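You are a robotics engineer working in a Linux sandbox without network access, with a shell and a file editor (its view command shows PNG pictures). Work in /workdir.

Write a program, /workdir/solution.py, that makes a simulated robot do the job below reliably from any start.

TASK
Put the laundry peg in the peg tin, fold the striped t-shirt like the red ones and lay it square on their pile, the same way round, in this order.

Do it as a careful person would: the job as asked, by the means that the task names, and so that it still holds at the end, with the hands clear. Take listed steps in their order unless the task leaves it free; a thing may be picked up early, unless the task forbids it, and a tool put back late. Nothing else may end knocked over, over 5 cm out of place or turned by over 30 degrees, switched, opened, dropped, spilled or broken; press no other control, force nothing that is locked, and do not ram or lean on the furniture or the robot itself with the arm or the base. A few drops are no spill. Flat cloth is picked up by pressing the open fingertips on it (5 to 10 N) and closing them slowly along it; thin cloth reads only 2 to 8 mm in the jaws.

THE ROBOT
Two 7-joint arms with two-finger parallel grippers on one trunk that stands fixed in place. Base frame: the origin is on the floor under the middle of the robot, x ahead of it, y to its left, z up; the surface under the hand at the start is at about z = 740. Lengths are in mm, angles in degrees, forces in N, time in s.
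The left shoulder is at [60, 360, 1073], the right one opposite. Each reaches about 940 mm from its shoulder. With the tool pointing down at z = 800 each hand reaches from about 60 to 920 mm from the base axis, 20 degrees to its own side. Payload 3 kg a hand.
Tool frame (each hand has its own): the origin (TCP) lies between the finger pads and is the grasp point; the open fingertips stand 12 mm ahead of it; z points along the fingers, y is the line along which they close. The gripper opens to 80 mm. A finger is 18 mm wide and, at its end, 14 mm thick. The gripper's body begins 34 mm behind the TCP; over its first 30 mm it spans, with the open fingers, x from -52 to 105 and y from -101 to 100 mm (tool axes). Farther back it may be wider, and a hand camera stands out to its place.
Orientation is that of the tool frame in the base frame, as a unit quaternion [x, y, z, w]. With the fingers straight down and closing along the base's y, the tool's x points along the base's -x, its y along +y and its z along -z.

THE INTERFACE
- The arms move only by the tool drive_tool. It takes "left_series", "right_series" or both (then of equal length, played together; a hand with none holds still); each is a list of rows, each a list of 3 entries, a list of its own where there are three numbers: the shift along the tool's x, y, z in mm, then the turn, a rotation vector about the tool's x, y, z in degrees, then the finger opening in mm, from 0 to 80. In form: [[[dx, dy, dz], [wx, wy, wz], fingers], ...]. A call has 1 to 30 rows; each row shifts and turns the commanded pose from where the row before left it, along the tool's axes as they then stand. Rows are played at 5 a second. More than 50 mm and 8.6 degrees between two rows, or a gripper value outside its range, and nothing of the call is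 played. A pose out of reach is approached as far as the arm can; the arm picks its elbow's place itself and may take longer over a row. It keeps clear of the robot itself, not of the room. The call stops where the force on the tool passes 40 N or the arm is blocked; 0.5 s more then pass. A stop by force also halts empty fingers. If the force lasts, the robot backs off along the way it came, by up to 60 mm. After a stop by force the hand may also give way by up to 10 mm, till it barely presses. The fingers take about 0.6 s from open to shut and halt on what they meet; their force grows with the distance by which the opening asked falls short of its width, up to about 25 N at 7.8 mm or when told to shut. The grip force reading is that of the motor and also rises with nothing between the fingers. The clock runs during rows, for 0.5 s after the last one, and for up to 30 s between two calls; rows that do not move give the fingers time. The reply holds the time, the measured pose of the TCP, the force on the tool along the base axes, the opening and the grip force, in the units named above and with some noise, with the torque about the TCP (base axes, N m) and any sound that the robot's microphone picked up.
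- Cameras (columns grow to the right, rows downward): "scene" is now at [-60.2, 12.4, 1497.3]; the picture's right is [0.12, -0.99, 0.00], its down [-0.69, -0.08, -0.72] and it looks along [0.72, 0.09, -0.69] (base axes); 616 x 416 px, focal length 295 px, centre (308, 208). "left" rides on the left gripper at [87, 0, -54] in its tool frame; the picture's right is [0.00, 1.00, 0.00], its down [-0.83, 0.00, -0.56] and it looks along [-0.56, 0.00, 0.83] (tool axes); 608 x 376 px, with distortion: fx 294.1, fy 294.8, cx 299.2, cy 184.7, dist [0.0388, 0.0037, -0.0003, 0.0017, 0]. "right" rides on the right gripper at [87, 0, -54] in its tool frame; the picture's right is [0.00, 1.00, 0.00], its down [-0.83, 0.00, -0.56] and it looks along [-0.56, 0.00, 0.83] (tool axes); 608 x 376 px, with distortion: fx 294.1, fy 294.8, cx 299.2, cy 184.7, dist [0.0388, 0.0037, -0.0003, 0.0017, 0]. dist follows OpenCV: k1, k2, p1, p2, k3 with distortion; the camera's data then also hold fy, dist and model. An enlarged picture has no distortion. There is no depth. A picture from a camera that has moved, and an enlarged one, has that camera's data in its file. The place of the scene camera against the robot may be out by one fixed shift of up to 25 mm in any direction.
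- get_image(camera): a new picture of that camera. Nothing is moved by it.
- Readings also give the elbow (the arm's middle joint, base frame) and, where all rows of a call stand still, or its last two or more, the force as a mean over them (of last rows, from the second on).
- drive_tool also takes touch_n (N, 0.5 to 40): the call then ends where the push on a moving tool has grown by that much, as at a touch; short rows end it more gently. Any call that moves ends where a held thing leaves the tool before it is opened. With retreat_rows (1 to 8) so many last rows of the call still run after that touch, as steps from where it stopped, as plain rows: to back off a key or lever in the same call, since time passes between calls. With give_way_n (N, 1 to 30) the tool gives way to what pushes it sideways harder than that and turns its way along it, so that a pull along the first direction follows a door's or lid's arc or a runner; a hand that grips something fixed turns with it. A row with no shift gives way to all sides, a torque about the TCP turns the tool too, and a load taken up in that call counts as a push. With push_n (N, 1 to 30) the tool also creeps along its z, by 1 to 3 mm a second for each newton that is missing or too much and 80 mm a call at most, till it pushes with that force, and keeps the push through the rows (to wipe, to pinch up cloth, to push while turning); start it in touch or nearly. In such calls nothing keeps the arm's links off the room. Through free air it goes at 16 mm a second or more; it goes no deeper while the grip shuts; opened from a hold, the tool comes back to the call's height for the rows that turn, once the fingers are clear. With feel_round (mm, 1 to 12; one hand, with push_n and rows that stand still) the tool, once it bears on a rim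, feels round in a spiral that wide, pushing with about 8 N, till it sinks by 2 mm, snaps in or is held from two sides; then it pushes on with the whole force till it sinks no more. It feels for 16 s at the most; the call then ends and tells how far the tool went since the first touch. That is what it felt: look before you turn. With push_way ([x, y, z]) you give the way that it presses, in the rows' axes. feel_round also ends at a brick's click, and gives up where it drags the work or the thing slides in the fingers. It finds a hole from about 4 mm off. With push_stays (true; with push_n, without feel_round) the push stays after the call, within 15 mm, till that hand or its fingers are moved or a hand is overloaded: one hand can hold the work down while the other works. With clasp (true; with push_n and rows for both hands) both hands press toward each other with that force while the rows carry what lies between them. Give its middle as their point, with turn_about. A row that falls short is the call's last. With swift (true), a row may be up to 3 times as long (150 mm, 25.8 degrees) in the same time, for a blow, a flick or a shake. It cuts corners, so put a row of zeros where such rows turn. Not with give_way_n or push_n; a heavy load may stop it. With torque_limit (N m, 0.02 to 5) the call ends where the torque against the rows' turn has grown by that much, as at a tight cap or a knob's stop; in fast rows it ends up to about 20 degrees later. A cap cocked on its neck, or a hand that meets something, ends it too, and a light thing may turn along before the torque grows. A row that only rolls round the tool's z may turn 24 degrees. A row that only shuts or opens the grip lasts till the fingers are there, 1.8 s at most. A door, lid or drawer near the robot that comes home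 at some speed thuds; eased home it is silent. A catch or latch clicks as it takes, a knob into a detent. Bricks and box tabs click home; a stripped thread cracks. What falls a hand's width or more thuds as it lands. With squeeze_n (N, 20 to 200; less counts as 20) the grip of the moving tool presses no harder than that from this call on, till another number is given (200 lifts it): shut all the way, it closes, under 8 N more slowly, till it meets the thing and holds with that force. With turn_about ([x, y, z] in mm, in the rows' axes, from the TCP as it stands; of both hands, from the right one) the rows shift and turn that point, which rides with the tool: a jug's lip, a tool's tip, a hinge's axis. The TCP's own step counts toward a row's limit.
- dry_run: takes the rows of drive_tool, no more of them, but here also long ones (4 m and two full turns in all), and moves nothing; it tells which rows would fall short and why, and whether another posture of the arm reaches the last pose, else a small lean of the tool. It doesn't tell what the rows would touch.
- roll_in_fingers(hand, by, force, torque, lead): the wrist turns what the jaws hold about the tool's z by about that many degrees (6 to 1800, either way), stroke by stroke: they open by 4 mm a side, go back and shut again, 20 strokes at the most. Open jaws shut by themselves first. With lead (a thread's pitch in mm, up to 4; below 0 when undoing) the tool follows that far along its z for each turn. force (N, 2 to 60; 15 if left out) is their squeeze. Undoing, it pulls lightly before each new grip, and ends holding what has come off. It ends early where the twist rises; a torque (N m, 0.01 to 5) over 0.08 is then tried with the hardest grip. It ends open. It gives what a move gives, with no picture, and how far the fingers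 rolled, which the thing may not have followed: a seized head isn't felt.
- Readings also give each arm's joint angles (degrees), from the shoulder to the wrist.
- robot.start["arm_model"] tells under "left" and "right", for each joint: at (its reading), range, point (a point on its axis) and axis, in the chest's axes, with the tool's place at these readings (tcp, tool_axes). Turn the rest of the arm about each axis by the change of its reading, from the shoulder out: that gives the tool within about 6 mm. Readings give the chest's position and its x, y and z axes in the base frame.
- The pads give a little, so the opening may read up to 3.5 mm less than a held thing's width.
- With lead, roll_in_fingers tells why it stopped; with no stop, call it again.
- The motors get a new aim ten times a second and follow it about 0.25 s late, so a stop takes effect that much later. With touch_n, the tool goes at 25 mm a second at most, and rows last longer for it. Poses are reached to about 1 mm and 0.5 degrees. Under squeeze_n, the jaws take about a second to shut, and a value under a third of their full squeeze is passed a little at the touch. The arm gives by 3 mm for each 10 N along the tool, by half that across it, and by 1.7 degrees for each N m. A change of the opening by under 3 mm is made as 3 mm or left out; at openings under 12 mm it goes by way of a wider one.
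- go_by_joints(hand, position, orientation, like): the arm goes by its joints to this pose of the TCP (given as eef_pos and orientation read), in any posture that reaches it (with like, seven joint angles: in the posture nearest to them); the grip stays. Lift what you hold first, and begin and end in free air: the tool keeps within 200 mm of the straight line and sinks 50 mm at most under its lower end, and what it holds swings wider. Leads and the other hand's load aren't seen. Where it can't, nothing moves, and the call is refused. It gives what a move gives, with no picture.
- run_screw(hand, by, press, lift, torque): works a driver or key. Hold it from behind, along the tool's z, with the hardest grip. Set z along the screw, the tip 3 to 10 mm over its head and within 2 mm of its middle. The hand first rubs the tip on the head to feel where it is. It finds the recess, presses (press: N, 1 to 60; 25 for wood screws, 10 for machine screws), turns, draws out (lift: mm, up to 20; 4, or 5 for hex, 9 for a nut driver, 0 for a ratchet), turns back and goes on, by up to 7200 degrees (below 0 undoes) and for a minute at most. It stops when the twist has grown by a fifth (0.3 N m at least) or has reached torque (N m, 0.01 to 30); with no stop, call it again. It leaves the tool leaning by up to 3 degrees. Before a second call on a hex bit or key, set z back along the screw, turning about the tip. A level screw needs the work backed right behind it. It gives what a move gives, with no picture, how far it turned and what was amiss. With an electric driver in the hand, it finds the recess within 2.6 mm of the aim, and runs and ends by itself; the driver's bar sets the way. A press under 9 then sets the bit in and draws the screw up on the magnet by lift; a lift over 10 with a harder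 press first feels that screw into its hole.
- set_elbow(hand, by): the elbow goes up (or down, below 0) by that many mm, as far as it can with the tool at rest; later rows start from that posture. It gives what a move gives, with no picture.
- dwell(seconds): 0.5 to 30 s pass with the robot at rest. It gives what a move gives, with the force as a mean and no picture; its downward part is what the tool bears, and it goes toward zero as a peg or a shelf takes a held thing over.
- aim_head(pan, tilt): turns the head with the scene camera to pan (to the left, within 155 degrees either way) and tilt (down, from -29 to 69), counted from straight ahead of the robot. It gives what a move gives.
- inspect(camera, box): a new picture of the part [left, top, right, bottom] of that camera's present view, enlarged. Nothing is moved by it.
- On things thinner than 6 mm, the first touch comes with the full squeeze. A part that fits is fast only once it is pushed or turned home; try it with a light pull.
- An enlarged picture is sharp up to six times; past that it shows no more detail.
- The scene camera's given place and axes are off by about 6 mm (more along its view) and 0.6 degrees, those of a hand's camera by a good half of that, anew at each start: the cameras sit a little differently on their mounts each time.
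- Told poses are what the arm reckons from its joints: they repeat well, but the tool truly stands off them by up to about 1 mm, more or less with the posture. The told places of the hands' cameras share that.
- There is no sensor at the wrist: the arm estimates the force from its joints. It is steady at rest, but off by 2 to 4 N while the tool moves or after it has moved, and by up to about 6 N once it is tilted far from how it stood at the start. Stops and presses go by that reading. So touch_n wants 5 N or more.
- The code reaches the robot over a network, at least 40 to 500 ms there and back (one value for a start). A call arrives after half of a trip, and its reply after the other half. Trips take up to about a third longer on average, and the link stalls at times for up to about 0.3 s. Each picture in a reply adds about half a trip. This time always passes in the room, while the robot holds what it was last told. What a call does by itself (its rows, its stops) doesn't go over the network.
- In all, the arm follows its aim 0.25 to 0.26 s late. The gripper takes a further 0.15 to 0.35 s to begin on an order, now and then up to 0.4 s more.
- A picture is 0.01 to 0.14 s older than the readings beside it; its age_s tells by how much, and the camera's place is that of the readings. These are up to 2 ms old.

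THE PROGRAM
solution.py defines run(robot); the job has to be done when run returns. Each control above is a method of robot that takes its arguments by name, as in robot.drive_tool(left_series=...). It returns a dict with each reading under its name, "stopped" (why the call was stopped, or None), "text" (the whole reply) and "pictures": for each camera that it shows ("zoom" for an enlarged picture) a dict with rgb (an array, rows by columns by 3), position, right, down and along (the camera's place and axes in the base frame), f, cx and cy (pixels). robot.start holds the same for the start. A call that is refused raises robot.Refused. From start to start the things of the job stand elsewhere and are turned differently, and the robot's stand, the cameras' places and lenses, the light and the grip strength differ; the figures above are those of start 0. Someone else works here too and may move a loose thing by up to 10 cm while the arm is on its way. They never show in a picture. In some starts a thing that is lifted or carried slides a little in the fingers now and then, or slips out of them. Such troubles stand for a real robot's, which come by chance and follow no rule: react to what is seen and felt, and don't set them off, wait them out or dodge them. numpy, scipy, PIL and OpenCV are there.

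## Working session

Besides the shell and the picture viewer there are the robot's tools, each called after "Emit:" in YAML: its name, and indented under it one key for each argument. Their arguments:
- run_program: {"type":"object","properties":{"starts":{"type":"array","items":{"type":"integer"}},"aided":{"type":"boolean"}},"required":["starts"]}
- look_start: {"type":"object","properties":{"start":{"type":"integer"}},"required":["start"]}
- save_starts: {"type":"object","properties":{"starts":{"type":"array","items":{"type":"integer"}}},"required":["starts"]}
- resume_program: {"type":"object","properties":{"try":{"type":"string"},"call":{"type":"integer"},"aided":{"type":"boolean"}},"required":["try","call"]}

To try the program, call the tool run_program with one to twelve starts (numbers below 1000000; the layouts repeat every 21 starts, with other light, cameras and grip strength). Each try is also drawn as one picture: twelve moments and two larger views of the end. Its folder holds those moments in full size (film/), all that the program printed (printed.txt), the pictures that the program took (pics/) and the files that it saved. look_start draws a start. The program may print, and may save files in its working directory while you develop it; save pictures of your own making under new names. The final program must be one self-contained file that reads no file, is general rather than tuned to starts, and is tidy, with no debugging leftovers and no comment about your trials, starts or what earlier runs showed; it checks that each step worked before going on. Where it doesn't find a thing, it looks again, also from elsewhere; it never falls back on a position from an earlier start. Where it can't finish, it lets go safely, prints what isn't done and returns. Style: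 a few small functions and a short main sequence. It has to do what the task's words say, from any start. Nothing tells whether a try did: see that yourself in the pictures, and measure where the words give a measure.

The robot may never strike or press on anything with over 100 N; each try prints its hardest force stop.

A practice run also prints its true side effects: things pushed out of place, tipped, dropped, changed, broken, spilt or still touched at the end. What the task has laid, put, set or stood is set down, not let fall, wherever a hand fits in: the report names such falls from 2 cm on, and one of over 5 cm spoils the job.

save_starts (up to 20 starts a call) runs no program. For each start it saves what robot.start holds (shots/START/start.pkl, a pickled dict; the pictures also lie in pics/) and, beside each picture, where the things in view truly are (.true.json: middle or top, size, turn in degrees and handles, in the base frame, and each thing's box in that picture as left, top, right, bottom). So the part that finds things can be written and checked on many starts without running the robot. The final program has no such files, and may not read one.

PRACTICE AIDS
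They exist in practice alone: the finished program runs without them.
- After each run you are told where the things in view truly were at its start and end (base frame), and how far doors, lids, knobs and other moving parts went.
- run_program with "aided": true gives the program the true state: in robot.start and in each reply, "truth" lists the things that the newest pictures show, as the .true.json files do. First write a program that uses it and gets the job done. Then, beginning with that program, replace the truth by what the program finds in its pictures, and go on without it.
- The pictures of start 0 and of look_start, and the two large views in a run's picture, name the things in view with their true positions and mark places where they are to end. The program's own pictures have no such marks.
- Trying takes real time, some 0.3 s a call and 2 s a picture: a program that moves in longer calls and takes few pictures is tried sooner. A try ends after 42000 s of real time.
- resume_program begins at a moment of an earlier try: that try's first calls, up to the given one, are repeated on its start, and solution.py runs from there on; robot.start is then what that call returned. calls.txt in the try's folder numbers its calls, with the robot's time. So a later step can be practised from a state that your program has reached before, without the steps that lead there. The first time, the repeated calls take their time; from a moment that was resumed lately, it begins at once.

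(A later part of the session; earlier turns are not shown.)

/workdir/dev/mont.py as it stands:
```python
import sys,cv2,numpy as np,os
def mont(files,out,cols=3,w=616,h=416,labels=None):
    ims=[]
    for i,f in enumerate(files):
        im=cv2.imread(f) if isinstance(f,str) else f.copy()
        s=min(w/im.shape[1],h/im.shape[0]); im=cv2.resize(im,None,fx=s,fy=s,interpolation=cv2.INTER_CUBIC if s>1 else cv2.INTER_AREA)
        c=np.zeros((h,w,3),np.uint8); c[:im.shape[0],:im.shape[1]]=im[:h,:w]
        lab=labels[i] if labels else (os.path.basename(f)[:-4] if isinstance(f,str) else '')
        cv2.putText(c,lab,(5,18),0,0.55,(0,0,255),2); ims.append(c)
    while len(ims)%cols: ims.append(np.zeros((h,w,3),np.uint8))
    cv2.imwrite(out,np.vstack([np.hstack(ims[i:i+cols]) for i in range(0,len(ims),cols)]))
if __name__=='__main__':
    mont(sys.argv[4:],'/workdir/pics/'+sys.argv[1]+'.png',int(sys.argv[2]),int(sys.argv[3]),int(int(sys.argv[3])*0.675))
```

View /workdir/pics/m.png

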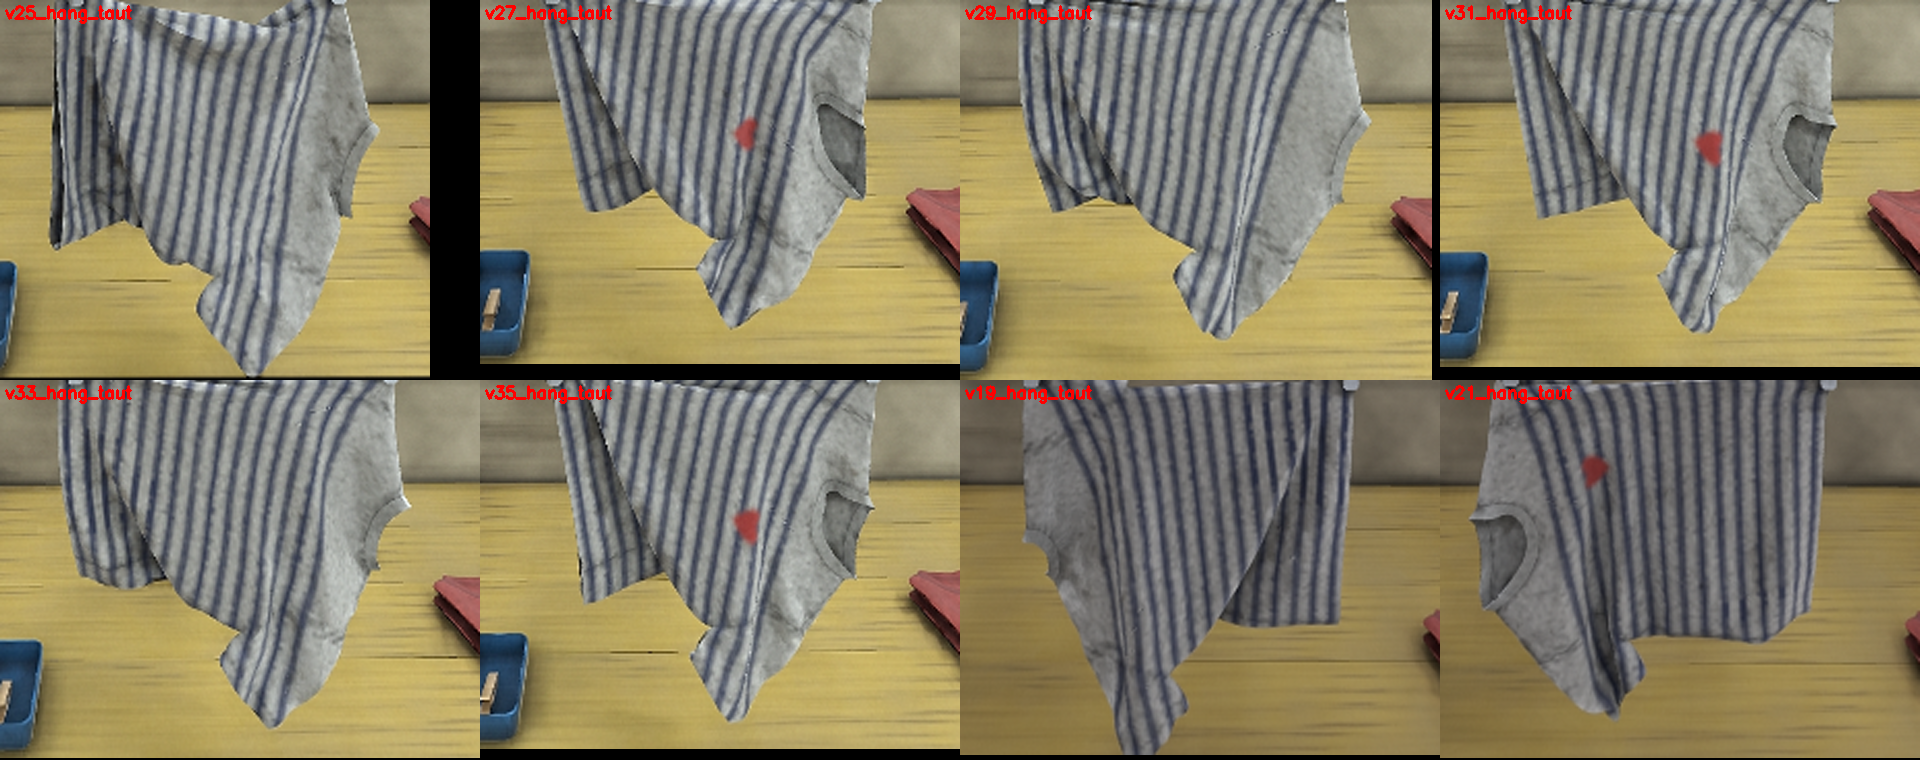

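```bash
cd /workdir; grep -n "fold_in_half" runs/028_start71/log.txt | head; awk 'NR>=392 && NR<=430' runs/028_start71/log.txt | cut -c1-260; echo ...; tail -50 runs/028_start71/log.txt | cut -c1-260
```

```text
318:> fold_in_half . . -87.83
321:    view v39_fold_in_half
333:  !  fold_in_half the fingers took no cloth
484:> fold_in_half . . 89.76
487:    view v54_fold_in_half
498:< fold_in_half False
  > lay_across . . Hang(span 350 mis 0.27 [[153, 328], [74, 24]] depth 362 front False) False
    < sleeve_hand left
    #210 t452.5 r10523 L[466,2,772] F[1,-2,0] w1.4 g44 q[11,35,27,125,-35,28,-24] R[498,-334,772] F[2,3,-1] w4.0 g44 q[-9,22,9,146,-17,13,-75] 
    > fold_side . Lie([613.8, -350.8],90.0) {r:(120.00,18.00),l:(153.11,351.88)} -1.00
      #211 t454.9 r10572 L[576,2,771] F[0,-3,1] w1.4 g44 q[5,51,32,96,-22,53,-45] R[542,-333,770] F[0,3,-1] w4.0 g44 q[-12,29,14,129,-11,37,-80] 
      #212 t456.9 r10603 L[610,1,865] F[0,0,0] w21.4 g0 q[3,46,36,89,-19,65,-47] R[578,-334,865] F[-1,3,-2] w20.9 g0 q[-14,21,17,123,-7,52,-82] 
  < lay_across Lie([613.8, -350.8],90.0)
  #213 t459.1 r10616 swift L[469,311,1019] F[0,0,-1] w79.6 g0 q[-23,-23,29,148,14,53,-49] R[657,-140,1200] F[0,1,-1] w79.9 g0 q[9,26,15,63,-2,103,23] 
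    truth (617.00,-164.00,747.00) ((558.00,-331.00,749.00),(666.00,-330.00,742.00),(855.00,-85.00,753.00),(503.00,-51.00,691.00)) neck (621.00,15.00,742.00) open 0.58 top 788.00 {c:((554.00,-357.00,760.00),(862.00,-96.00,743.00),(571.00,22.00,755.00),(509.00,-
    view v47_fold_sides
  < flatness 0.54
  < near_crease (Lie([590.7, -362.0],84.9),80.88)
  > pinch_far_side . . [..] {h:Lie([523.9, -299.2],74.1),s:Lie([571.8, -378.4],81.0)}
    #215 t462.6 r10636 swift L[773,-72,760] F[1,0,-1] w39.6 g0 q[16,76,26,53,-25,37,-25] R[681,-325,763] F[2,2,0] w40.0 g0 q[-10,42,13,109,-16,32,-60] 
    #216 t465.2 r10671 push_n L[755,-73,758] F[0,-1,7] w7.6 g0 q[15,72,25,61,-25,33,-22] R[663,-319,755] F[3,2,9] w2.0 g44 q[-9,41,12,112,-17,29,-59] 
    #217 t466.3 r10685 seconds 
  < pinch_far_side {l:sleeve,r:hem}
  > hang_taut . .
    #218 t469.2 r10725 L[672,-5,1210] F[0,1,-2] w2.2 g13 q[6,29,37,65,-19,82,-50] R[671,-274,1210] F[2,3,-3] w2.0 g44 q[-13,11,23,84,-4,85,-79] 
    #219 t472.1 r10762 touch_n L[672,41,1213] F[1,-3,-1] w2.2 g12 q[-1,26,40,69,-17,84,-54] R[672,-319,1211] F[0,6,-3] w2.0 g44 q[-15,10,22,85,-4,85,-84] stopped in row 6 (left hand): the force on the tool changed by as much as was asked; the commanded pose no
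      truth (673.00,-105.00,1042.00) ((678.00,-317.00,916.00),(678.00,-324.00,1191.00),(733.00,15.00,1157.00),(627.00,-57.00,823.00)) neck (687.00,75.00,1027.00) open 0.15 top 1206.00 {c:((672.00,-332.00,1197.00),(692.00,87.00,1082.00),(671.00,88.00,1089.00),(
      view v48_hang_taut
  < hang_taut Hang(span 359 mis 0.14 [[193, 353], [166, -6]] depth 446 front True)
  < sleeve_hand left
  > lay_across . . Hang(span 359 mis 0.14 [[193, 353], [166, -6]] depth 446 front True) True
    < sleeve_hand left
    #221 t478.0 r10842 L[443,15,770] F[0,-2,1] w2.0 g12 q[10,33,27,130,-36,25,-22] R[481,-334,773] F[1,5,-1] w1.8 g44 q[-11,20,11,149,-21,11,-71] 
    > fold_side . Lie([613.8, -350.8],90.0) {r:(137.00,18.00),l:(175.00,361.31)} -1.00
      #222 t480.4 r10872 L[598,11,772] F[-2,-2,2] w2.0 g12 q[5,53,31,92,-22,56,-47] R[560,-333,770] F[2,3,-2] w1.8 g44 q[-15,31,17,125,-13,40,-78] 
      #223 t482.4 r10894 L[632,11,866] F[-1,-1,0] w19.1 g0 q[3,48,35,86,-20,66,-49] R[593,-333,866] F[1,2,-2] w18.7 g0 q[-16,23,20,119,-9,53,-81] 
  < lay_across Lie([613.8, -350.8],90.0)
  #224 t484.6 r10898 swift L[470,311,1020] F[-1,-2,0] w79.9 g0 q[-23,-22,29,147,14,53,-49] R[658,-138,1199] F[0,1,-1] w79.9 g0 q[8,26,17,62,-3,104,23] 
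    truth (622.00,-115.00,748.00) ((741.00,-326.00,742.00),(556.00,-341.00,747.00),(544.00,5.00,745.00),(787.00,-68.00,741.00)) neck (600.00,74.00,742.00) open 0.68 top 777.00 {c:((750.00,-323.00,742.00),(770.00,-1.00,742.00),(527.00,71.00,762.00),(512.00,-341
    view v49_fold_sides
  < flatness 0.41
  < near_crease (Lie([600.8, -347.4],89.3),3.59)
  > pinch_far_side . . [..] {h:Lie([597.8, -330.5],90.6),s:Lie([465.3, -272.6],67.3)}
    #226 t487.5 r10914 swift L[778,-30,760] F[2,0,1] w40.0 g0 q[10,76,31,52,-18,45,-61] R[756,-310,762] F[2,1,-1] w40.0 g0 q[-12,53,20,88,-23,43,-74] 
    #227 t490.1 r10958 push_n L[759,-25,758] F[0,-2,7] w2.5 g44 q[7,72,31,63,-18,40,-60] R[738,-310,755] F[0,4,9] w2.3 g44 q[-13,52,19,93,-24,40,-73] 
...
    #254 t552.1 r12176 swift L[540,-180,884] F[1,0,-2] w79.9 g0 q[29,39,22,99,-38,30,44] R[694,-442,883] F[1,1,-1] w79.7 g0 q[-15,40,10,86,-9,74,-1] 
    #255 t553.8 r12181 swift L[544,-310,766] F[1,0,0] w44.8 g0 q[45,71,17,57,-37,38,44] R[694,-311,766] F[1,2,0] w44.8 g0 q[-6,52,13,85,-10,65,10] 
    #256 t556.6 r12220 push_n L[547,-291,759] F[3,0,6] w1.8 g44 q[43,69,16,63,-38,34,45] R[689,-287,757] F[2,2,8] w2.0 g44 q[-5,52,13,86,-9,63,12] 
  < pinch_right_end {r:[692.5, -288.9],l:[542.4, -286.9]}
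  #257 t559.8 r12260 L[536,3,774] F[1,0,0] w1.8 g44 q[35,38,-8,122,-59,-9,64] R[686,9,774] F[2,1,0] w1.6 g44 q[20,68,16,55,-9,74,29] 
    truth (618.00,-33.00,754.00) ((665.00,16.00,774.00),(576.00,-5.00,754.00),(634.00,48.00,745.00),(718.00,27.00,741.00)) neck (601.00,83.00,742.00) open 0.28 top 779.00 {c:((527.00,-130.00,746.00),(697.00,-127.00,760.00),(729.00,40.00,743.00),(523.00,81.00,7
  #259 t562.0 r12298 L[536,35,873] F[2,0,-2] w18.7 g0 q[53,27,-29,136,-47,-26,57] R[686,43,873] F[2,3,-3] w18.7 g0 q[22,59,17,56,-8,77,32] 
< fold_in_half False
> lay_on_pile . . False
  #260 t565.3 r12304 swift L[470,312,1019] F[-1,-1,0] w79.7 g0 q[-31,-24,37,147,18,54,-53] R[638,-138,1070] F[1,3,-1] w79.7 g0 q[3,20,20,91,-2,80,23] 
    truth (618.00,-35.00,755.00) ((657.00,21.00,773.00),(578.00,-6.00,760.00),(634.00,48.00,745.00),(718.00,27.00,741.00)) neck (601.00,83.00,742.00) open 0.28 top 784.00 {c:((526.00,-131.00,743.00),(697.00,-131.00,755.00),(729.00,38.00,742.00),(523.00,82.00,7
    view v55_lay_on_pile
  < outline_of ([624.1, -32.7],224.00,200.00,90.00)
  > find_pile . .
    #262 t567.7 r12310 swift L[470,311,1020] F[0,1,1] w79.7 g0 q[-31,-24,37,147,17,54,-52] R[726,-606,1078] F[1,3,-1] w79.7 g0 q[-22,35,4,66,-4,84,-18] 
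      truth (618.00,-35.00,755.00) ((657.00,21.00,773.00),(578.00,-6.00,760.00),(634.00,48.00,745.00),(718.00,27.00,741.00)) neck (601.00,83.00,742.00) open 0.28 top 784.00 {c:((526.00,-131.00,743.00),(697.00,-131.00,755.00),(729.00,38.00,742.00),(523.00,82.00
      view v56_find_pile
    reds [([774, -601], 34), ([769, -603], 31)]
    < find_box ([769.0, -608.2],222.43,181.94,33.69)
  < find_pile ([773.4, -605.3],229.00,189.00,33.69)
  > draw_pile . . [644.1, -319.8]
    > slide . Aim([773.4, -605.3, 752.0]) Aim([644.1, -319.8, 752.0]) 42.00 16
      #264 t569.7 r12314 swift R[773,-605,797] F[1,3,-2] w79.7 g0 q[-25,58,9,69,-10,54,-48] 
      #265 t571.2 r12324 push_n R[773,-605,789] F[-3,2,6] w79.7 g0 q[-25,59,9,69,-10,52,-48] 
      #266 t572.5 r12330 push_n R[774,-605,788] F[-4,2,12] w79.7 g0 q[-25,59,9,69,-10,52,-48] 
      #267 t577.6 r12350 push_n R[647,-323,787] F[5,-6,14] w79.0 g0 q[-3,34,6,118,-7,29,-2] 
      #268 t579.2 r12360 R[644,-320,888] F[0,1,-2] w79.7 g0 q[-4,21,8,120,-4,40,-3] 
      SHORT right 10 1 [646.8, -323.3, 897.1] 
    > find_pile . .
      #269 t580.5 r12365 swift L[470,311,1020] F[0,-1,0] w79.7 g0 q[-31,-24,37,147,18,54,-52] R[634,-320,1069] F[1,2,-2] w79.7 g0 q[-3,12,8,102,-1,78,5] 
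        truth (618.00,-35.00,755.00) ((657.00,21.00,773.00),(578.00,-6.00,760.00),(634.00,48.00,745.00),(718.00,27.00,741.00)) neck (601.00,83.00,742.00) open 0.28 top 784.00 {c:((526.00,-131.00,743.00),(697.00,-131.00,755.00),(729.00,38.00,742.00),(523.00,82.
        view v57_find_pile
      reds [([646, -319], 10), ([646, -310], 7)]
      < find_box ([642.0, -323.6],220.43,179.65,9.87)
    < find_pile ([648.2, -322.6],229.00,189.00,9.87)
  #271 t582.7 r12370 swift L[612,-33,1069] F[0,-1,0] w79.7 g0 q[3,39,46,73,-19,88,46] R[469,-520,1020] F[0,2,-2] w79.7 g0 q[-14,-15,-7,143,-2,52,-64] 
    truth (618.00,-35.00,755.00) ((657.00,21.00,773.00),(578.00,-6.00,760.00),(634.00,48.00,745.00),(718.00,27.00,741.00)) neck (601.00,83.00,742.00) open 0.28 top 784.00 {c:((526.00,-131.00,743.00),(697.00,-131.00,755.00),(729.00,38.00,742.00),(523.00,82.00,7
    view v58_lay_on_pile
  > carry_to_pile . . [..] False
    < outline_of ([627.3, -27.3],228.40,203.10,90.80)
    > pinch_right_end . . [..] ([627.3, -27.3],228.40,203.10,90.80) left 26 19
      #273 t585.9 r12376 swift L[382,520,1098] F[-1,-1,0] w79.7 g0 q[-41,-36,13,148,8,67,-34] R[380,-520,1100] F[1,3,-2] w79.7 g0 q[-24,-36,-2,148,-2,67,-25] 
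      #274 t588.8 r12382 swift L[692,-4,882] F[0,0,0] w79.7 g0 q[3,46,33,88,-30,46,46] R[541,-264,884] F[2,2,-1] w79.7 g0 q[6,7,10,148,39,6,-53] 
      #275 t591.0 r12393 swift L[693,-135,771] F[0,-1,0] w40.9 g0 q[16,78,44,53,-51,56,55] R[542,-136,771] F[1,0,-1] w40.9 g0 q[17,32,13,137,33,-10,-36] 
      #276 t594.3 r12448 push_n L[695,-116,759] F[2,0,4] w2.0 g44 q[13,76,43,58,-52,54,56] R[546,-112,758] F[0,0,1] w6.3 g44 q[23,35,10,134,34,-10,-34] 
    < pinch_right_end {l:[692.0, -114.7],r:[541.9, -115.0]}
    #277 t599.7 r12553 L[768,-225,1016] F[2,1,-3] w1.8 g44 q[54,65,-28,49,44,19,119] R[797,-374,1014] F[2,1,-4] w5.6 g44 q[-32,45,41,73,-13,70,-128] 
      truth (781.00,-298.00,902.00) ((753.00,-211.00,863.00),(768.00,-352.00,882.00),(771.00,-281.00,807.00),(820.00,-200.00,827.00)) neck (767.00,-307.00,766.00) open 0.11 top 1024.00 {c:((806.00,-383.00,1003.00),(825.00,-182.00,843.00),(735.00,-217.00,873.00
    #279 t601.7 r12602 L[670,-242,910] F[2,1,-2] w1.6 g44 q[73,83,-76,51,92,66,119] R[688,-393,904] F[3,2,-4] w5.6 g44 q[-45,35,43,107,-12,49,-131] 
TIME UP
```

```bash
cd /workdir; cd runs/028_start71; ls v3[89]* v4[0-2]* v5[3-9]* v6* 2>/dev/null | grep png; python3 ../../dev/mont.py m 4 480 v38*.png v39*.png v41*.png v42*.png v53*.png v54*.png v55*.png v58*.png film/1[01]*.png; ls film
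```

```text
v38_fold_sides.png
v39_fold_in_half.png
v40_covers_pile.png
v41_find_pile.png
v42_pinch_corner.png
v53_fold_sides.png
v54_fold_in_half.png
v54z_peek257.png
v55_lay_on_pile.png
v56_find_pile.png
v57_find_pile.png
v58_lay_on_pile.png
v58z_peek277.png
00_0s.png
01_20s.png
02_42s.png
03_81s.png
04_108s.png
05_141s.png
06_178s.png
07_231s.png
08_291s.png
09_411s.png
10_510s.png
11_602s.png
```

View /workdir/pics/m.png

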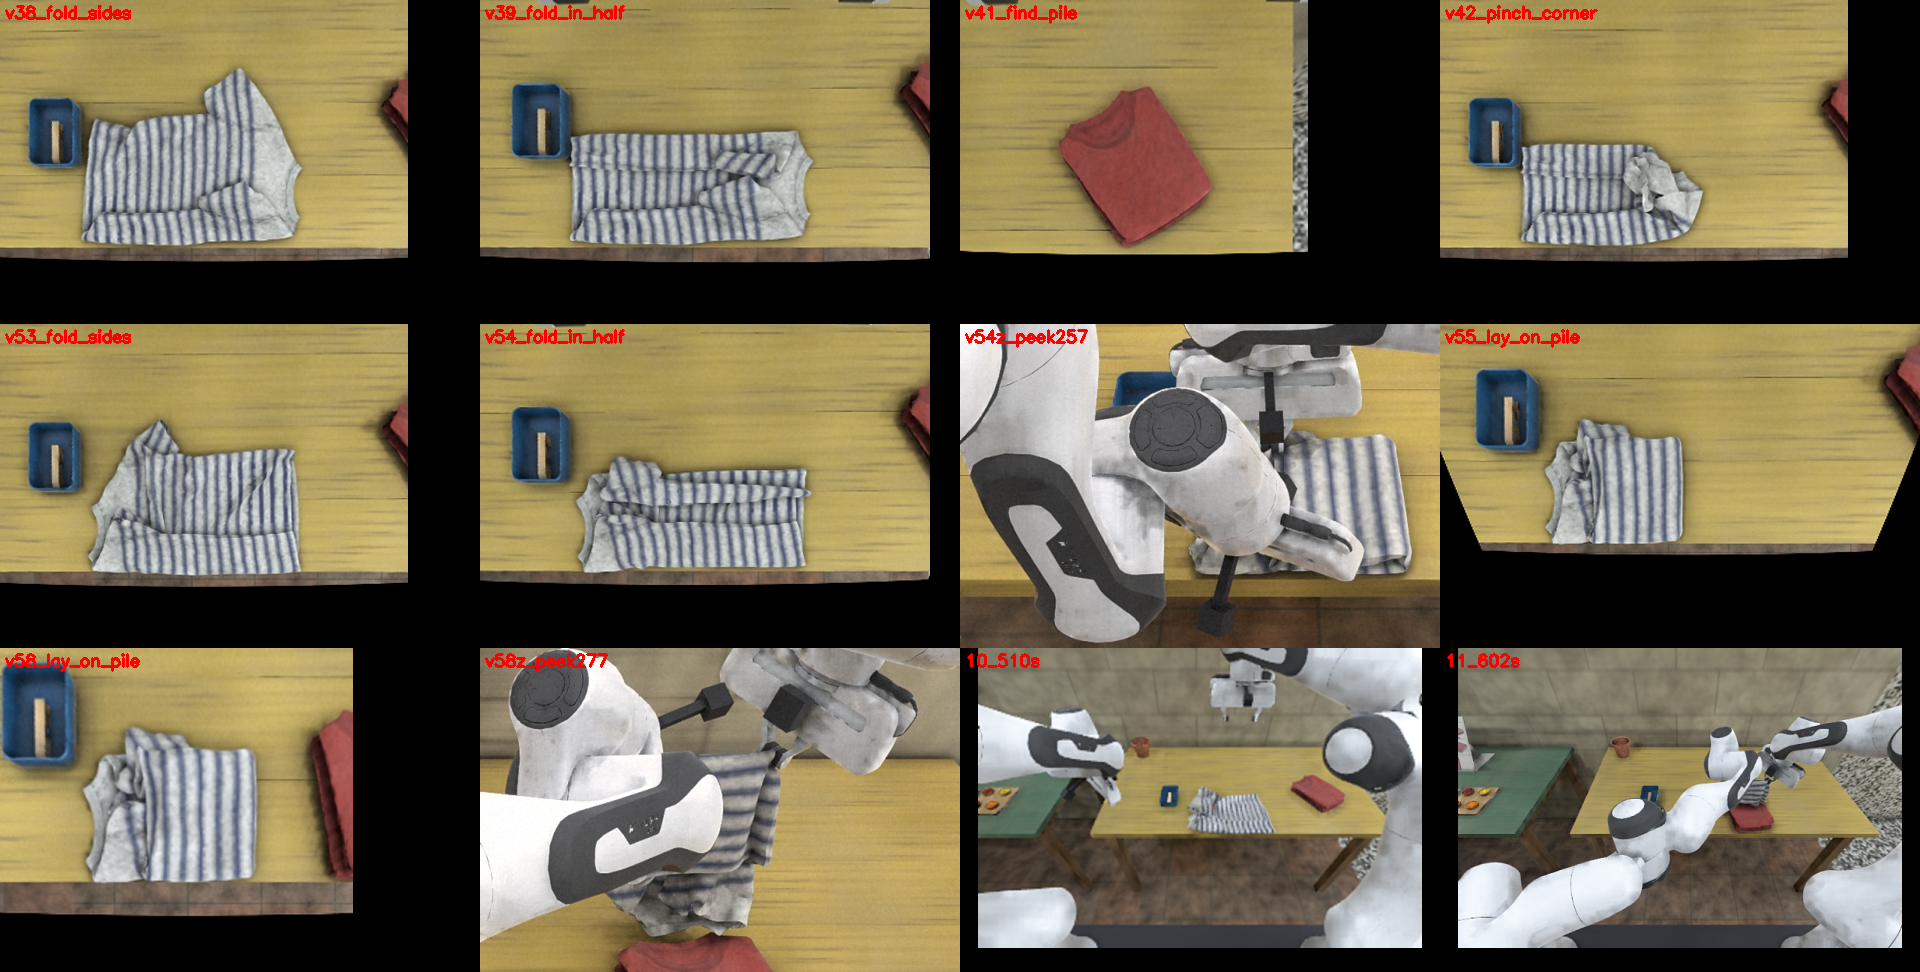

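```bash
cd /workdir; awk 'NR>=300 && NR<=340' runs/028_start71/log.txt | cut -c1-290; grep -A12 "> fold_in_half" runs/028_start79/log.txt | cut -c1-250; grep -c "" runs/028_start*/calls.txt
```

```text
    > fold_side . Lie([632.1, 73.2],-90.0) {l:(137.00,18.00),r:(175.00,350.05)} 1.00
      #161 t343.9 r8911 L[579,55,770] F[0,0,0] w2.7 g44 q[6,45,24,103,-14,49,-53] R[616,-277,769] F[3,1,0] w2.3 g15 q[-7,38,16,111,-11,46,-75] 
      #162 t346.6 r8944 L[612,56,866] F[0,-1,0] w19.6 g0 q[4,38,27,97,-11,61,-56] R[651,-277,866] F[0,2,-1] w19.4 g0 q[-8,32,18,104,-8,60,-77] 
  < lay_across Lie([632.1, 73.2],-90.0)
  #163 t348.8 r8950 swift L[470,312,1019] F[0,0,1] w79.9 g0 q[-13,-21,19,148,9,52,-45] R[657,-138,1198] F[2,2,-2] w79.7 g0 q[12,26,11,63,-1,103,22] 
    truth (649.00,-117.00,746.00) ((555.00,57.00,747.00),(772.00,75.00,751.00),(863.00,-212.00,748.00),(637.00,-218.00,756.00)) neck (628.00,-310.00,742.00) open 0.71 top 772.00 {c:((546.00,-306.00,756.00),(870.00,-205.00,748.00),(772.00,75.00,751.00),(534.00,104.00,748.00))}
    view v38_fold_sides
  < flatness 0.84
  < near_crease (Lie([616.7, 95.5],-87.8),3.66)
  > pinch_far_side . . [..] {h:Lie([616.7, 107.6],-100.9),s:Lie([603.3, 91.8],-85.2)}
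    #165 t351.7 r8959 swift L[767,61,807] F[0,0,0] w40.0 g0 q[10,63,22,63,-23,59,-68] R[827,-236,808] F[2,2,-1] w39.8 g0 q[-1,64,17,58,-18,60,-79] 
    #166 t357.8 r9038 push_n L[748,64,758] F[0,-1,1] w2.3 g44 q[9,64,21,69,-24,52,-67] R[808,-237,755] F[0,2,6] w10.3 g2 q[-1,65,16,65,-19,52,-78] 
  < pinch_far_side {r:sleeve,l:hem}
  < lies_true True
  > fold_side . Lie([616.7, 95.5],-87.8) {r:(178.89,352.70),l:(129.65,14.45)} -1.00
    #167 t360.5 r9102 L[679,83,770] F[0,0,1] w2.3 g44 q[14,46,10,103,-34,23,-37] R[652,-257,778] F[4,3,-2] w3.4 g14 q[-1,35,8,122,-29,10,-59] 
    #168 t362.5 r9137 L[644,82,865] F[1,-1,0] w27.4 g0 q[11,30,15,114,-30,27,-39] R[619,-258,878] F[1,0,-2] w27.5 g0 q[-9,18,18,133,-22,17,-65] 
< fold_sides -87.83
> fold_in_half . . -87.83
  #169 t364.6 r9143 swift L[470,312,1020] F[1,0,1] w79.6 g0 q[-5,-20,11,148,5,52,-42] R[674,-138,1146] F[2,2,-1] w79.9 g0 q[10,31,13,62,-1,102,22] 
    truth (627.00,-118.00,748.00) ((554.00,58.00,747.00),(674.00,98.00,755.00),(672.00,-255.00,757.00),(637.00,-219.00,755.00)) neck (627.00,-311.00,742.00) open 0.53 top 772.00 {c:((546.00,-306.00,756.00),(721.00,-301.00,746.00),(716.00,102.00,753.00),(534.00,104.00,747.00))}
    view v39_fold_in_half
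  < outline_of ([627.8, -111.7],419.00,195.31,-89.30)
  > pinch_right_end . . [..] ([627.8, -111.7],419.00,195.31,-89.30) right 30 13
    #171 t367.1 r9152 swift L[379,520,1100] F[0,-1,1] w79.6 g0 q[-25,-36,-2,148,-1,68,-25] R[381,-521,1098] F[3,2,0] w79.9 g0 q[-14,-36,-11,148,-7,67,-21] 
    #172 t369.9 r9162 swift L[560,-188,885] F[1,0,-1] w79.6 g0 q[28,41,22,97,-47,24,54] R[709,-442,882] F[0,4,-2] w79.9 g0 q[-4,43,-3,81,-1,76,-9] 
    #173 t371.6 r9175 swift L[560,-318,766] F[2,0,-1] w44.6 g0 q[44,74,18,54,-43,34,51] R[710,-311,765] F[1,2,-1] w45.0 g0 q[4,54,0,80,0,67,1] 
    #174 t374.4 r9242 push_n L[565,-298,759] F[2,1,4] w0.0 g30 q[42,71,17,60,-44,30,52] R[707,-288,758] F[0,4,4] w0.0 g34 q[5,54,1,80,1,66,3] 
    #175 t375.5 r9266 seconds 
    #176 t376.9 r9294 swift L[558,-313,761] F[1,0,1] w54.5 g0 q[44,73,17,56,-43,33,51] R[707,-308,761] F[1,3,-2] w54.5 g0 q[4,54,0,80,0,66,2] 
    #177 t379.8 r9362 push_n L[560,-286,759] F[1,0,4] w0.0 g34 q[42,68,15,66,-45,28,54] R[706,-280,758] F[-1,2,8] w2.0 g44 q[6,55,1,79,1,67,4] 
    #178 t380.8 r9386 seconds 
    !  pinch_right_end the fingers took no cloth
  !  fold_in_half the fingers took no cloth
> let_go . .
  #179 t382.6 r9428 L[559,-287,816] F[1,1,-2] w28.1 g0 q[40,61,17,70,-43,31,52] 
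  #180 t385.0 r9474 swift L[470,312,1020] F[1,-1,1] w79.9 g0 q[-23,-22,30,147,14,53,-49] 
  #181 t387.8 r9526 R[661,-139,795] F[1,2,-1] w2.0 g44 q[9,40,11,105,-12,36,-32] 
  #182 t389.6 r9562 R[661,-140,905] F[0,1,-2] w29.9 g0 q[7,28,14,106,-9,47,-34] 
> covers_pile . .
  #183 t391.9 r9578 swift L[470,312,1020] F[0,-1,1] w79.9 g0 q[-23,-22,30,147,14,53,-49] R[727,-604,1079] F[2,2,0] w79.9 g0 q[-16,35,-5,66,1,84,-21] 
> fold_in_half . . -89.10
  #106 t235.5 r6202 swift L[469,436,1019] F[0,0,0] w79.8 g0 q[-11,-19,0,147,0,52,-56] R[624,-16,1154] F[1,2,1] w79.8 g0 q[14,27,23,69,-5,93,35] 
    truth (622.00,-93.00,749.00) ((565.00,138.00,747.00),(663.00,128.00,754.00),(664.00,-216.00,755.00),(634.00,-179.00,753.00)) neck (623.00,-290.00,743.00) open 0.52 top 784.00 {c:((534.00,-280.00,752.00),(697.00,-276.00,756.00),(710.00,131.00,742.
    view v24_fold_in_half
  < outline_of ([622.0, -81.0],423.27,190.10,-89.08)
  > pinch_right_end . . [..] ([622.0, -81.0],423.27,190.10,-89.08) right 30 13
    #108 t238.3 r6212 swift L[380,520,1100] F[1,0,-1] w79.8 g0 q[-25,-35,-1,148,-1,68,-26] R[380,-520,1098] F[0,0,0] w79.8 g0 q[-17,-36,-8,148,-5,67,-22] 
    #109 t241.1 r6219 swift L[549,-158,881] F[-1,0,0] w79.8 g0 q[24,38,25,102,-43,29,49] R[698,-415,882] F[0,0,1] w79.8 g0 q[-5,40,1,85,-3,75,-5] 
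    #110 t242.8 r6235 swift L[546,-289,765] F[0,0,0] w44.8 g0 q[41,68,19,64,-43,37,49] R[697,-285,765] F[-1,-2,1] w44.8 g0 q[3,52,4,83,-2,65,6] 
    #111 t245.9 r6333 push_n L[552,-269,757] F[0,-1,7] w0.0 g35 q[40,66,18,69,-44,33,50] R[694,-261,757] F[0,-2,6] w1.5 g45 q[5,53,5,83,-2,64,7] 
    #112 t247.2 r6372 seconds 
    #113 t248.7 r6424 swift L[546,-284,760] F[0,-1,-1] w55.1 g0 q[41,68,19,65,-42,36,49] 
    #114 t252.0 r6559 push_n L[550,-259,758] F[1,0,6] w3.0 g45 q[39,64,18,72,-43,32,50] 
runs/028_start63/calls.txt:177
runs/028_start66/calls.txt:210
runs/028_start69/calls.txt:223
runs/028_start71/calls.txt:279
runs/028_start72/calls.txt:208
runs/028_start73/calls.txt:204
runs/028_start74/calls.txt:206
runs/028_start75/calls.txt:196
runs/028_start77/calls.txt:170
runs/028_start79/calls.txt:191
runs/028_start82/calls.txt:177
runs/028_start83/calls.txt:182
```

```bash
cd /workdir; for n in 63 66 69 72 73 74 77 79 82 83; do echo == $n; sed -n '/> carry_to_pile/,/< overhang/p' runs/028_start$n/log.txt | grep -v "view\|swift L" | sed 's/\.00//g; s/ q\[[^]]*\]//g; s/ r[0-9]* / /; s/open 0.[0-9]* //' | cut -c1-230 | head -16; done
```

```text
== 63
  > carry_to_pile . . [..] False
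    < outline_of ([618.4, 76.3],214,190,90)
    > pinch_right_end . . [..] ([618.4, 76.3],214,190,90) left 26 19
      #121 t243.3 push_n L[691,-4,761] F[-1,1,8] w6.2 g32 R[546,-1,760] F[0,-2,1] w6.5 g14 
    < pinch_right_end {l:[692.4, -4.7],r:[542.4, -4.7]}
    #122 t249.1 L[756,-147,1000] F[-2,-2,0] w5.7 g31 R[784,-293,1003] F[-1,-1,1] w6.0 g13 
      truth (769,-221,899) ((753,-147,829),(747,-299,835),(764,-210,844),(758,-184,848)) neck (778,-223,768) top 1008 {c:((733,-317,837),(801,-307,996),(800,-153,892),(734,-124,849))}
    #124 t252.6 L[549,-183,812] F[0,-2,1] w5.7 g31 R[573,-331,814] F[1,0,0] w6.2 g13 
      truth (642,-245,796) ((685,-144,787),(698,-314,788),(699,-230,796),(679,-190,801)) neck (768,-238,769) top 826 {c:((568,-340,782),(750,-340,783),(754,-159,790),(555,-165,787))}
    #126 t255.1 L[518,-189,924] F[-1,1,0] w25.7 g0 R[545,-336,924] F[-1,-2,0] w26.3 g0 
    #129 t264.2 hand position orientation like 
    #130 t269.6 hand position orientation like 
> square_up . .
  > packet_on_pile . .
      truth (641,-245,796) ((684,-145,786),(698,-314,788),(699,-230,796),(679,-190,801)) neck (769,-238,770) top 827 {c:((552,-333,798),(751,-340,784),(754,-159,789),(534,-175,801))}
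    reds [([643, -241], 11), ([643, -232], 8)]
== 66
  > carry_to_pile . . [..] False
    < outline_of ([618.1, 63.5],223.18,182.83,97.59)
    > pinch_right_end . . [..] ([618.1, 63.5],223.18,182.83,97.59) left 26 19
      #172 t416.5 push_n L[703,-12,760] F[1,0,8] w6.5 g24 R[560,-29,756] F[0,1,4] w6.3 g24 
    < pinch_right_end {l:[703.1, -10.2],r:[554.9, -34.1]}
    #173 t423.2 L[759,-140,1009] F[0,-1,0] w5.2 g24 R[783,-288,1013] F[-1,3,-1] w5.9 g24 
      truth (767,-215,901) ((742,-127,851),(745,-262,863),(783,-184,831),(767,-156,829)) neck (756,-208,777) top 1019 {c:((741,-319,875),(794,-302,1009),(799,-139,863),(731,-123,856))}
    #175 t427.3 L[541,-179,813] F[1,1,2] w5.1 g24 R[566,-328,812] F[0,2,1] w6.0 g24 
      truth (637,-239,798) ((657,-136,790),(670,-276,783),(715,-198,807),(699,-142,798)) neck (764,-242,781) top 834 {c:((561,-330,790),(737,-318,800),(762,-165,795),(542,-169,801))}
    #177 t430.2 L[510,-186,924] F[0,1,2] w26.1 g0 R[536,-333,923] F[-2,1,0] w26.0 g0 
    #180 t442.1 hand position orientation like 
    #181 t444.8 hand position orientation like 
> square_up . .
  > packet_on_pile . .
      truth (633,-240,797) ((653,-137,789),(666,-277,783),(712,-199,806),(693,-142,798)) neck (763,-242,781) top 832 {c:((538,-331,802),(733,-319,800),(758,-164,794),(521,-184,801))}
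    reds [([644, -235], 10), ([642, -225], 6)]
== 69
  > carry_to_pile . . [..] False
    < outline_of ([655.3, 71.3],219.15,204.37,91.19)
    > pinch_right_end . . [..] ([655.3, 71.3],219.15,204.37,91.19) left 26 19
      #163 t310.5 hand position orientation like 
      #166 t317.7 push_n L[729,-10,761] F[-1,2,4] w4.1 g38 R[583,-14,763] F[0,1,6] w4.6 g38 
    < pinch_right_end {l:[728.2, -9.1],r:[578.3, -15.0]}
    #167 t323.3 L[767,-143,1005] F[1,0,-1] w3.2 g38 R[790,-291,1007] F[0,1,0] w4.1 g38 
      truth (783,-227,901) ((760,-177,828),(774,-288,814),(795,-203,856),(766,-164,830)) neck (813,-236,769) top 1011 {c:((757,-311,839),(832,-309,809),(805,-139,814),(729,-149,836))}
    #169 t326.6 L[551,-178,812] F[0,-1,1] w3.1 g38 R[575,-327,813] F[2,2,2] w4.1 g38 
      truth (651,-255,794) ((695,-189,786),(715,-318,787),(708,-224,803),(710,-183,784)) neck (775,-261,760) top 818 {c:((568,-346,787),(782,-337,762),(763,-156,785),(546,-173,793))}
    #171 t329.1 L[522,-182,924] F[1,2,-2] w24.1 g0 R[544,-330,923] F[1,1,-1] w23.9 g0 
    #174 t338.8 hand position orientation like 
    #175 t344.2 hand position orientation like 
> square_up . .
  > packet_on_pile . .
      truth (649,-255,794) ((693,-188,786),(714,-318,787),(707,-223,803),(708,-183,783)) neck (773,-260,760) top 815 {c:((566,-348,785),(787,-328,762),(760,-155,784),(535,-176,792))}
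== 72
  > carry_to_pile . . [..] False
    < outline_of ([629.6, 83.4],218.78,184.19,96.71)
    > pinch_right_end . . [..] ([629.6, 83.4],218.78,184.19,96.71) left 26 19
      #167 t339.3 hand position orientation like 
      #170 t346.8 push_n L[710,11,760] F[1,-3,7] w6.2 g34 R[568,-7,759] F[1,-1,2] w5.5 g33 
    < pinch_right_end {l:[711.8, 13.1],r:[563.5, -10.2]}
    #171 t352.6 L[752,-146,1003] F[2,-3,-1] w5.5 g34 R[777,-294,1008] F[0,2,-1] w5.2 g34 
      truth (762,-225,902) ((726,-150,830),(746,-300,840),(786,-281,832),(760,-138,842)) neck (766,-234,773) top 1015 {c:((735,-325,856),(795,-304,987),(786,-134,839),(709,-142,840))}
    #173 t356.1 L[539,-181,812] F[1,-3,-2] w5.5 g34 R[564,-332,813] F[2,2,0] w5.2 g34 
      truth (630,-248,797) ((672,-157,783),(671,-299,790),(709,-292,801),(670,-147,799)) neck (759,-241,775) top 825 {c:((560,-344,790),(763,-317,790),(737,-167,800),(539,-166,798))}
    #175 t359.1 L[508,-189,924] F[2,-2,-2] w25.5 g0 R[534,-336,924] F[0,0,0] w25.2 g0 
    #178 t369.1 hand position orientation like 
    #179 t374.1 hand position orientation like 
> square_up . .
  > packet_on_pile . .
      truth (626,-248,796) ((669,-156,784),(668,-299,789),(705,-292,799),(667,-147,799)) neck (758,-241,779) top 827 {c:((546,-341,814),(760,-317,791),(734,-166,798),(522,-171,793))}
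== 73
  > carry_to_pile . . [..] False
    < outline_of ([615.7, 65.3],208,182.58,90)
    > pinch_right_end . . [..] ([615.7, 65.3],208,182.58,90) left 26 19
      #146 t351.9 push_n L[690,-11,759] F[0,1,7] w6.5 g32 R[547,-10,759] F[0,1,2] w11.4 g1 
      #147 t353.3 seconds 
    < pinch_right_end {l:[692.4, -10.7],r:[542.4, -12.7]}
    #148 t359.5 L[753,-148,994] F[1,0,0] w5.7 g33 R[780,-293,996] F[0,2,0] w4.9 g33 
      truth (765,-222,898) ((749,-170,800),(745,-289,825),(769,-225,819),(761,-161,832)) neck (779,-229,778) top 1006 {c:((738,-327,840),(791,-304,987),(777,-139,931),(722,-147,818))}
    #150 t363.6 L[550,-182,813] F[2,0,1] w5.7 g33 R[575,-330,814] F[-1,3,0] w4.9 g33 
      truth (636,-247,797) ((712,-173,787),(691,-297,790),(711,-240,804),(694,-176,792)) neck (754,-247,783) top 823 {c:((567,-334,797),(740,-334,779),(749,-176,796),(549,-170,809))}
    #152 t366.9 L[519,-188,923] F[1,0,0] w25.8 g0 R[546,-335,924] F[0,1,0] w25.8 g0 
    #155 t380.4 hand position orientation like 
    #156 t385.6 hand position orientation like 
> square_up . .
  > packet_on_pile . .
      truth (632,-248,797) ((709,-174,787),(689,-298,790),(709,-241,803),(692,-177,792)) neck (751,-248,783) top 823 {c:((737,-335,778),(747,-177,796),(535,-176,804),(551,-335,820))}
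== 74
  > carry_to_pile . . [..] False
    < outline_of ([622.3, 63.4],215.29,191.82,91.47)
    > pinch_right_end . . [..] ([622.3, 63.4],215.29,191.82,91.47) left 26 19
      #166 t362.4 hand position orientation like 
      #169 t370.8 push_n L[699,-16,759] F[0,0,8] w3.8 g34 R[556,-18,759] F[3,1,4] w6.9 g34 
    < pinch_right_end {l:[700.5, -15.8],r:[550.6, -18.7]}
    #170 t376.7 L[754,-144,1000] F[0,1,0] w2.9 g34 R[782,-290,1004] F[1,2,-1] w6.7 g34 
      truth (763,-221,905) ((730,-133,829),(727,-287,844),(781,-221,854),(757,-157,823)) neck (783,-246,767) top 1014 {c:((745,-310,850),(804,-300,993),(795,-148,901),(720,-131,834))}
    #172 t380.5 L[545,-181,812] F[0,0,-2] w2.7 g34 R[570,-330,813] F[2,5,1] w6.7 g34 
      truth (629,-248,797) ((666,-135,780),(670,-292,783),(684,-249,798),(706,-171,791)) neck (767,-262,776) top 831 {c:((564,-338,782),(765,-320,780),(757,-185,791),(547,-165,792))}
    #174 t383.3 L[513,-188,924] F[0,2,0] w26.9 g0 R[541,-335,923] F[0,0,0] w26.7 g0 
    #177 t393.6 hand position orientation like 
    #178 t399.0 hand position orientation like 
> square_up . .
  > packet_on_pile . .
      truth (629,-248,798) ((665,-136,779),(669,-292,783),(686,-250,795),(707,-171,791)) neck (768,-264,775) top 832 {c:((556,-352,816),(764,-322,776),(759,-186,788),(543,-166,797))}
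== 77
  > carry_to_pile . . [..] False
    < outline_of ([624.7, 73.3],209.69,179.01,92.60)
    > pinch_right_end . . [..] ([624.7, 73.3],209.69,179.01,92.60) left 26 19
      #111 t232.2 push_n L[704,0,759] F[-1,2,5] w5.6 g26 R[562,-5,756] F[1,-2,6] w6.2 g26 
    < pinch_right_end {l:[706.9, 0.6],r:[557.2, -8.6]}
    #112 t238.0 L[750,-145,996] F[0,-1,0] w5.0 g25 R[780,-291,995] F[-1,1,-2] w5.9 g25 
      truth (762,-221,897) ((742,-171,808),(744,-281,828),(774,-224,836),(752,-167,851)) neck (781,-216,772) top 1007 {c:((741,-319,835),(793,-303,994),(774,-142,875),(713,-147,822))}
    #114 t241.6 L[545,-182,812] F[0,-3,0] w5.0 g26 R[572,-332,811] F[0,4,0] w5.9 g26 
      truth (634,-249,797) ((700,-171,789),(671,-300,800),(684,-253,805),(663,-188,794)) neck (756,-241,783) top 825 {c:((567,-335,791),(734,-336,792),(755,-170,796),(542,-176,789))}
    #116 t245.0 L[518,-190,923] F[0,2,-1] w26.0 g0 R[544,-336,924] F[-1,0,0] w25.8 g0 
    #119 t255.0 hand position orientation like 
    #120 t261.3 hand position orientation like 
> square_up . .
  > packet_on_pile . .
      truth (630,-252,797) ((698,-172,789),(668,-302,800),(682,-255,804),(661,-189,795)) neck (753,-246,783) top 825 {c:((549,-344,819),(727,-342,789),(752,-173,796),(527,-189,804))}
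    reds [([643, -244], 10), ([643, -234], 8)]
== 79
  > carry_to_pile . . [..] True
    < outline_of ([603.7, 50.0],213.64,197.22,84.29)
    > pinch_right_end . . [..] ([603.7, 50.0],213.64,197.22,84.29) right 26 19
      #134 t293.8 push_n L[528,-27,762] F[2,-2,6] w2.3 g45 R[671,-38,765] F[-2,-4,6] w5.3 g45 
    < pinch_right_end {r:[673.3, -38.0],l:[524.0, -23.5]}
    #135 t299.7 L[754,-146,1001] F[0,0,-1] w1.9 g45 R[779,-293,1001] F[0,0,0] w4.6 g45 
      truth (774,-220,894) ((776,-146,769),(772,-281,785),(782,-301,926),(764,-139,876)) neck (794,-215,787) top 1003 {c:((758,-323,786),(836,-285,839),(813,-101,821),(742,-116,779))}
    #137 t303.3 L[545,-180,812] F[0,-1,0] w1.9 g45 R[571,-329,812] F[1,2,0] w4.6 g45 
      truth (653,-243,794) ((765,-156,781),(765,-305,784),(632,-331,795),(661,-158,801)) neck (760,-222,786) top 827 {c:((580,-351,794),(760,-333,765),(743,-125,759),(552,-166,810))}
    #139 t306.2 L[515,-188,924] F[1,0,0] w25.1 g0 R[540,-336,924] F[0,0,2] w24.3 g0 
    #142 t315.4 hand position orientation like 
> square_up . .
  > packet_on_pile . .
      truth (651,-244,794) ((763,-157,783),(762,-307,787),(628,-332,797),(660,-159,801)) neck (757,-223,787) top 829 {c:((568,-351,789),(758,-335,767),(742,-126,761),(548,-165,790))}
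    reds [([637, -240], 10), ([636, -230], 7)]
    < outline_of ([656.5, -240.5],213.09,219.67,9.46)
== 82
  > carry_to_pile . . [..] False
    < outline_of ([630.2, 56.1],206.53,183.36,87.88)
    > pinch_right_end . . [..] ([630.2, 56.1],206.53,183.36,87.88) left 26 19
      #131 t319.8 push_n L[701,-24,759] F[0,-1,6] w6.1 g30 R[558,-16,759] F[-1,1,4] w5.8 g30 
    < pinch_right_end {l:[702.6, -23.7],r:[552.7, -18.8]}
    #132 t325.8 L[754,-145,993] F[0,-3,1] w5.2 g30 R[778,-292,995] F[-1,3,-2] w5.6 g29 
      truth (762,-221,896) ((747,-181,801),(746,-265,813),(761,-234,833),(751,-180,842)) neck (768,-212,775) top 1004 {c:((720,-299,821),(796,-307,986),(779,-138,850),(727,-144,817))}
    #134 t329.8 L[550,-181,812] F[2,-1,2] w5.2 g30 R[575,-328,813] F[0,3,2] w5.6 g30 
      truth (637,-245,799) ((709,-188,796),(701,-288,796),(705,-247,799),(688,-194,793)) neck (755,-231,786) top 825 {c:((566,-333,786),(754,-311,790),(762,-182,797),(553,-168,807))}
    #136 t333.1 L[523,-183,924] F[-2,0,0] w25.2 g0 R[546,-332,924] F[0,2,-1] w25.6 g0 
    #139 t341.6 hand position orientation like 
    #140 t347.1 hand position orientation like 
> square_up . .
  > packet_on_pile . .
      truth (635,-246,798) ((709,-190,794),(698,-291,791),(704,-249,796),(685,-196,793)) neck (750,-235,783) top 824 {c:((550,-330,791),(749,-317,788),(736,-164,794),(537,-176,803))}
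    reds [([650, -243], 9), ([649, -234], 7)]
== 83
  > carry_to_pile . . [..] False
    < outline_of ([618.7, 60.0],218,182,90)
    > pinch_right_end . . [..] ([618.7, 60.0],218,182,90) left 26 19
      #128 t298.1 push_n L[690,-22,759] F[1,0,7] w5.5 g25 R[547,-18,756] F[-1,-2,4] w5.2 g25 
    < pinch_right_end {l:[692.4, -23.0],r:[542.4, -21.0]}
    #129 t304.1 L[753,-148,1003] F[0,0,-1] w4.8 g25 R[779,-293,1008] F[-1,0,-2] w4.4 g25 
      truth (763,-216,899) ((724,-156,825),(746,-293,853),(768,-209,842),(753,-134,840)) neck (748,-212,783) top 1019 {c:((722,-314,864),(795,-298,961),(804,-127,815),(697,-157,840))}
    #131 t308.3 L[540,-181,812] F[1,-2,0] w4.8 g25 R[565,-330,812] F[-1,0,-1] w4.4 g25 
      truth (632,-241,799) ((657,-166,783),(658,-308,783),(688,-224,803),(677,-144,800)) neck (755,-226,781) top 828 {c:((742,-314,790),(757,-177,790),(542,-165,805),(543,-319,792))}
    #133 t312.1 L[511,-188,923] F[0,0,-1] w24.8 g0 R[535,-335,924] F[-2,-1,-3] w24.4 g0 
    #136 t322.5 hand position orientation like 
    #137 t328.5 hand position orientation like 
> square_up . .
  > packet_on_pile . .
      truth (631,-241,799) ((657,-166,783),(655,-309,783),(686,-223,801),(678,-144,800)) neck (756,-227,781) top 829 {c:((541,-335,822),(741,-314,789),(704,-133,802),(533,-167,804))}
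    reds [([641, -240], 9), ([641, -231], 7)]
```

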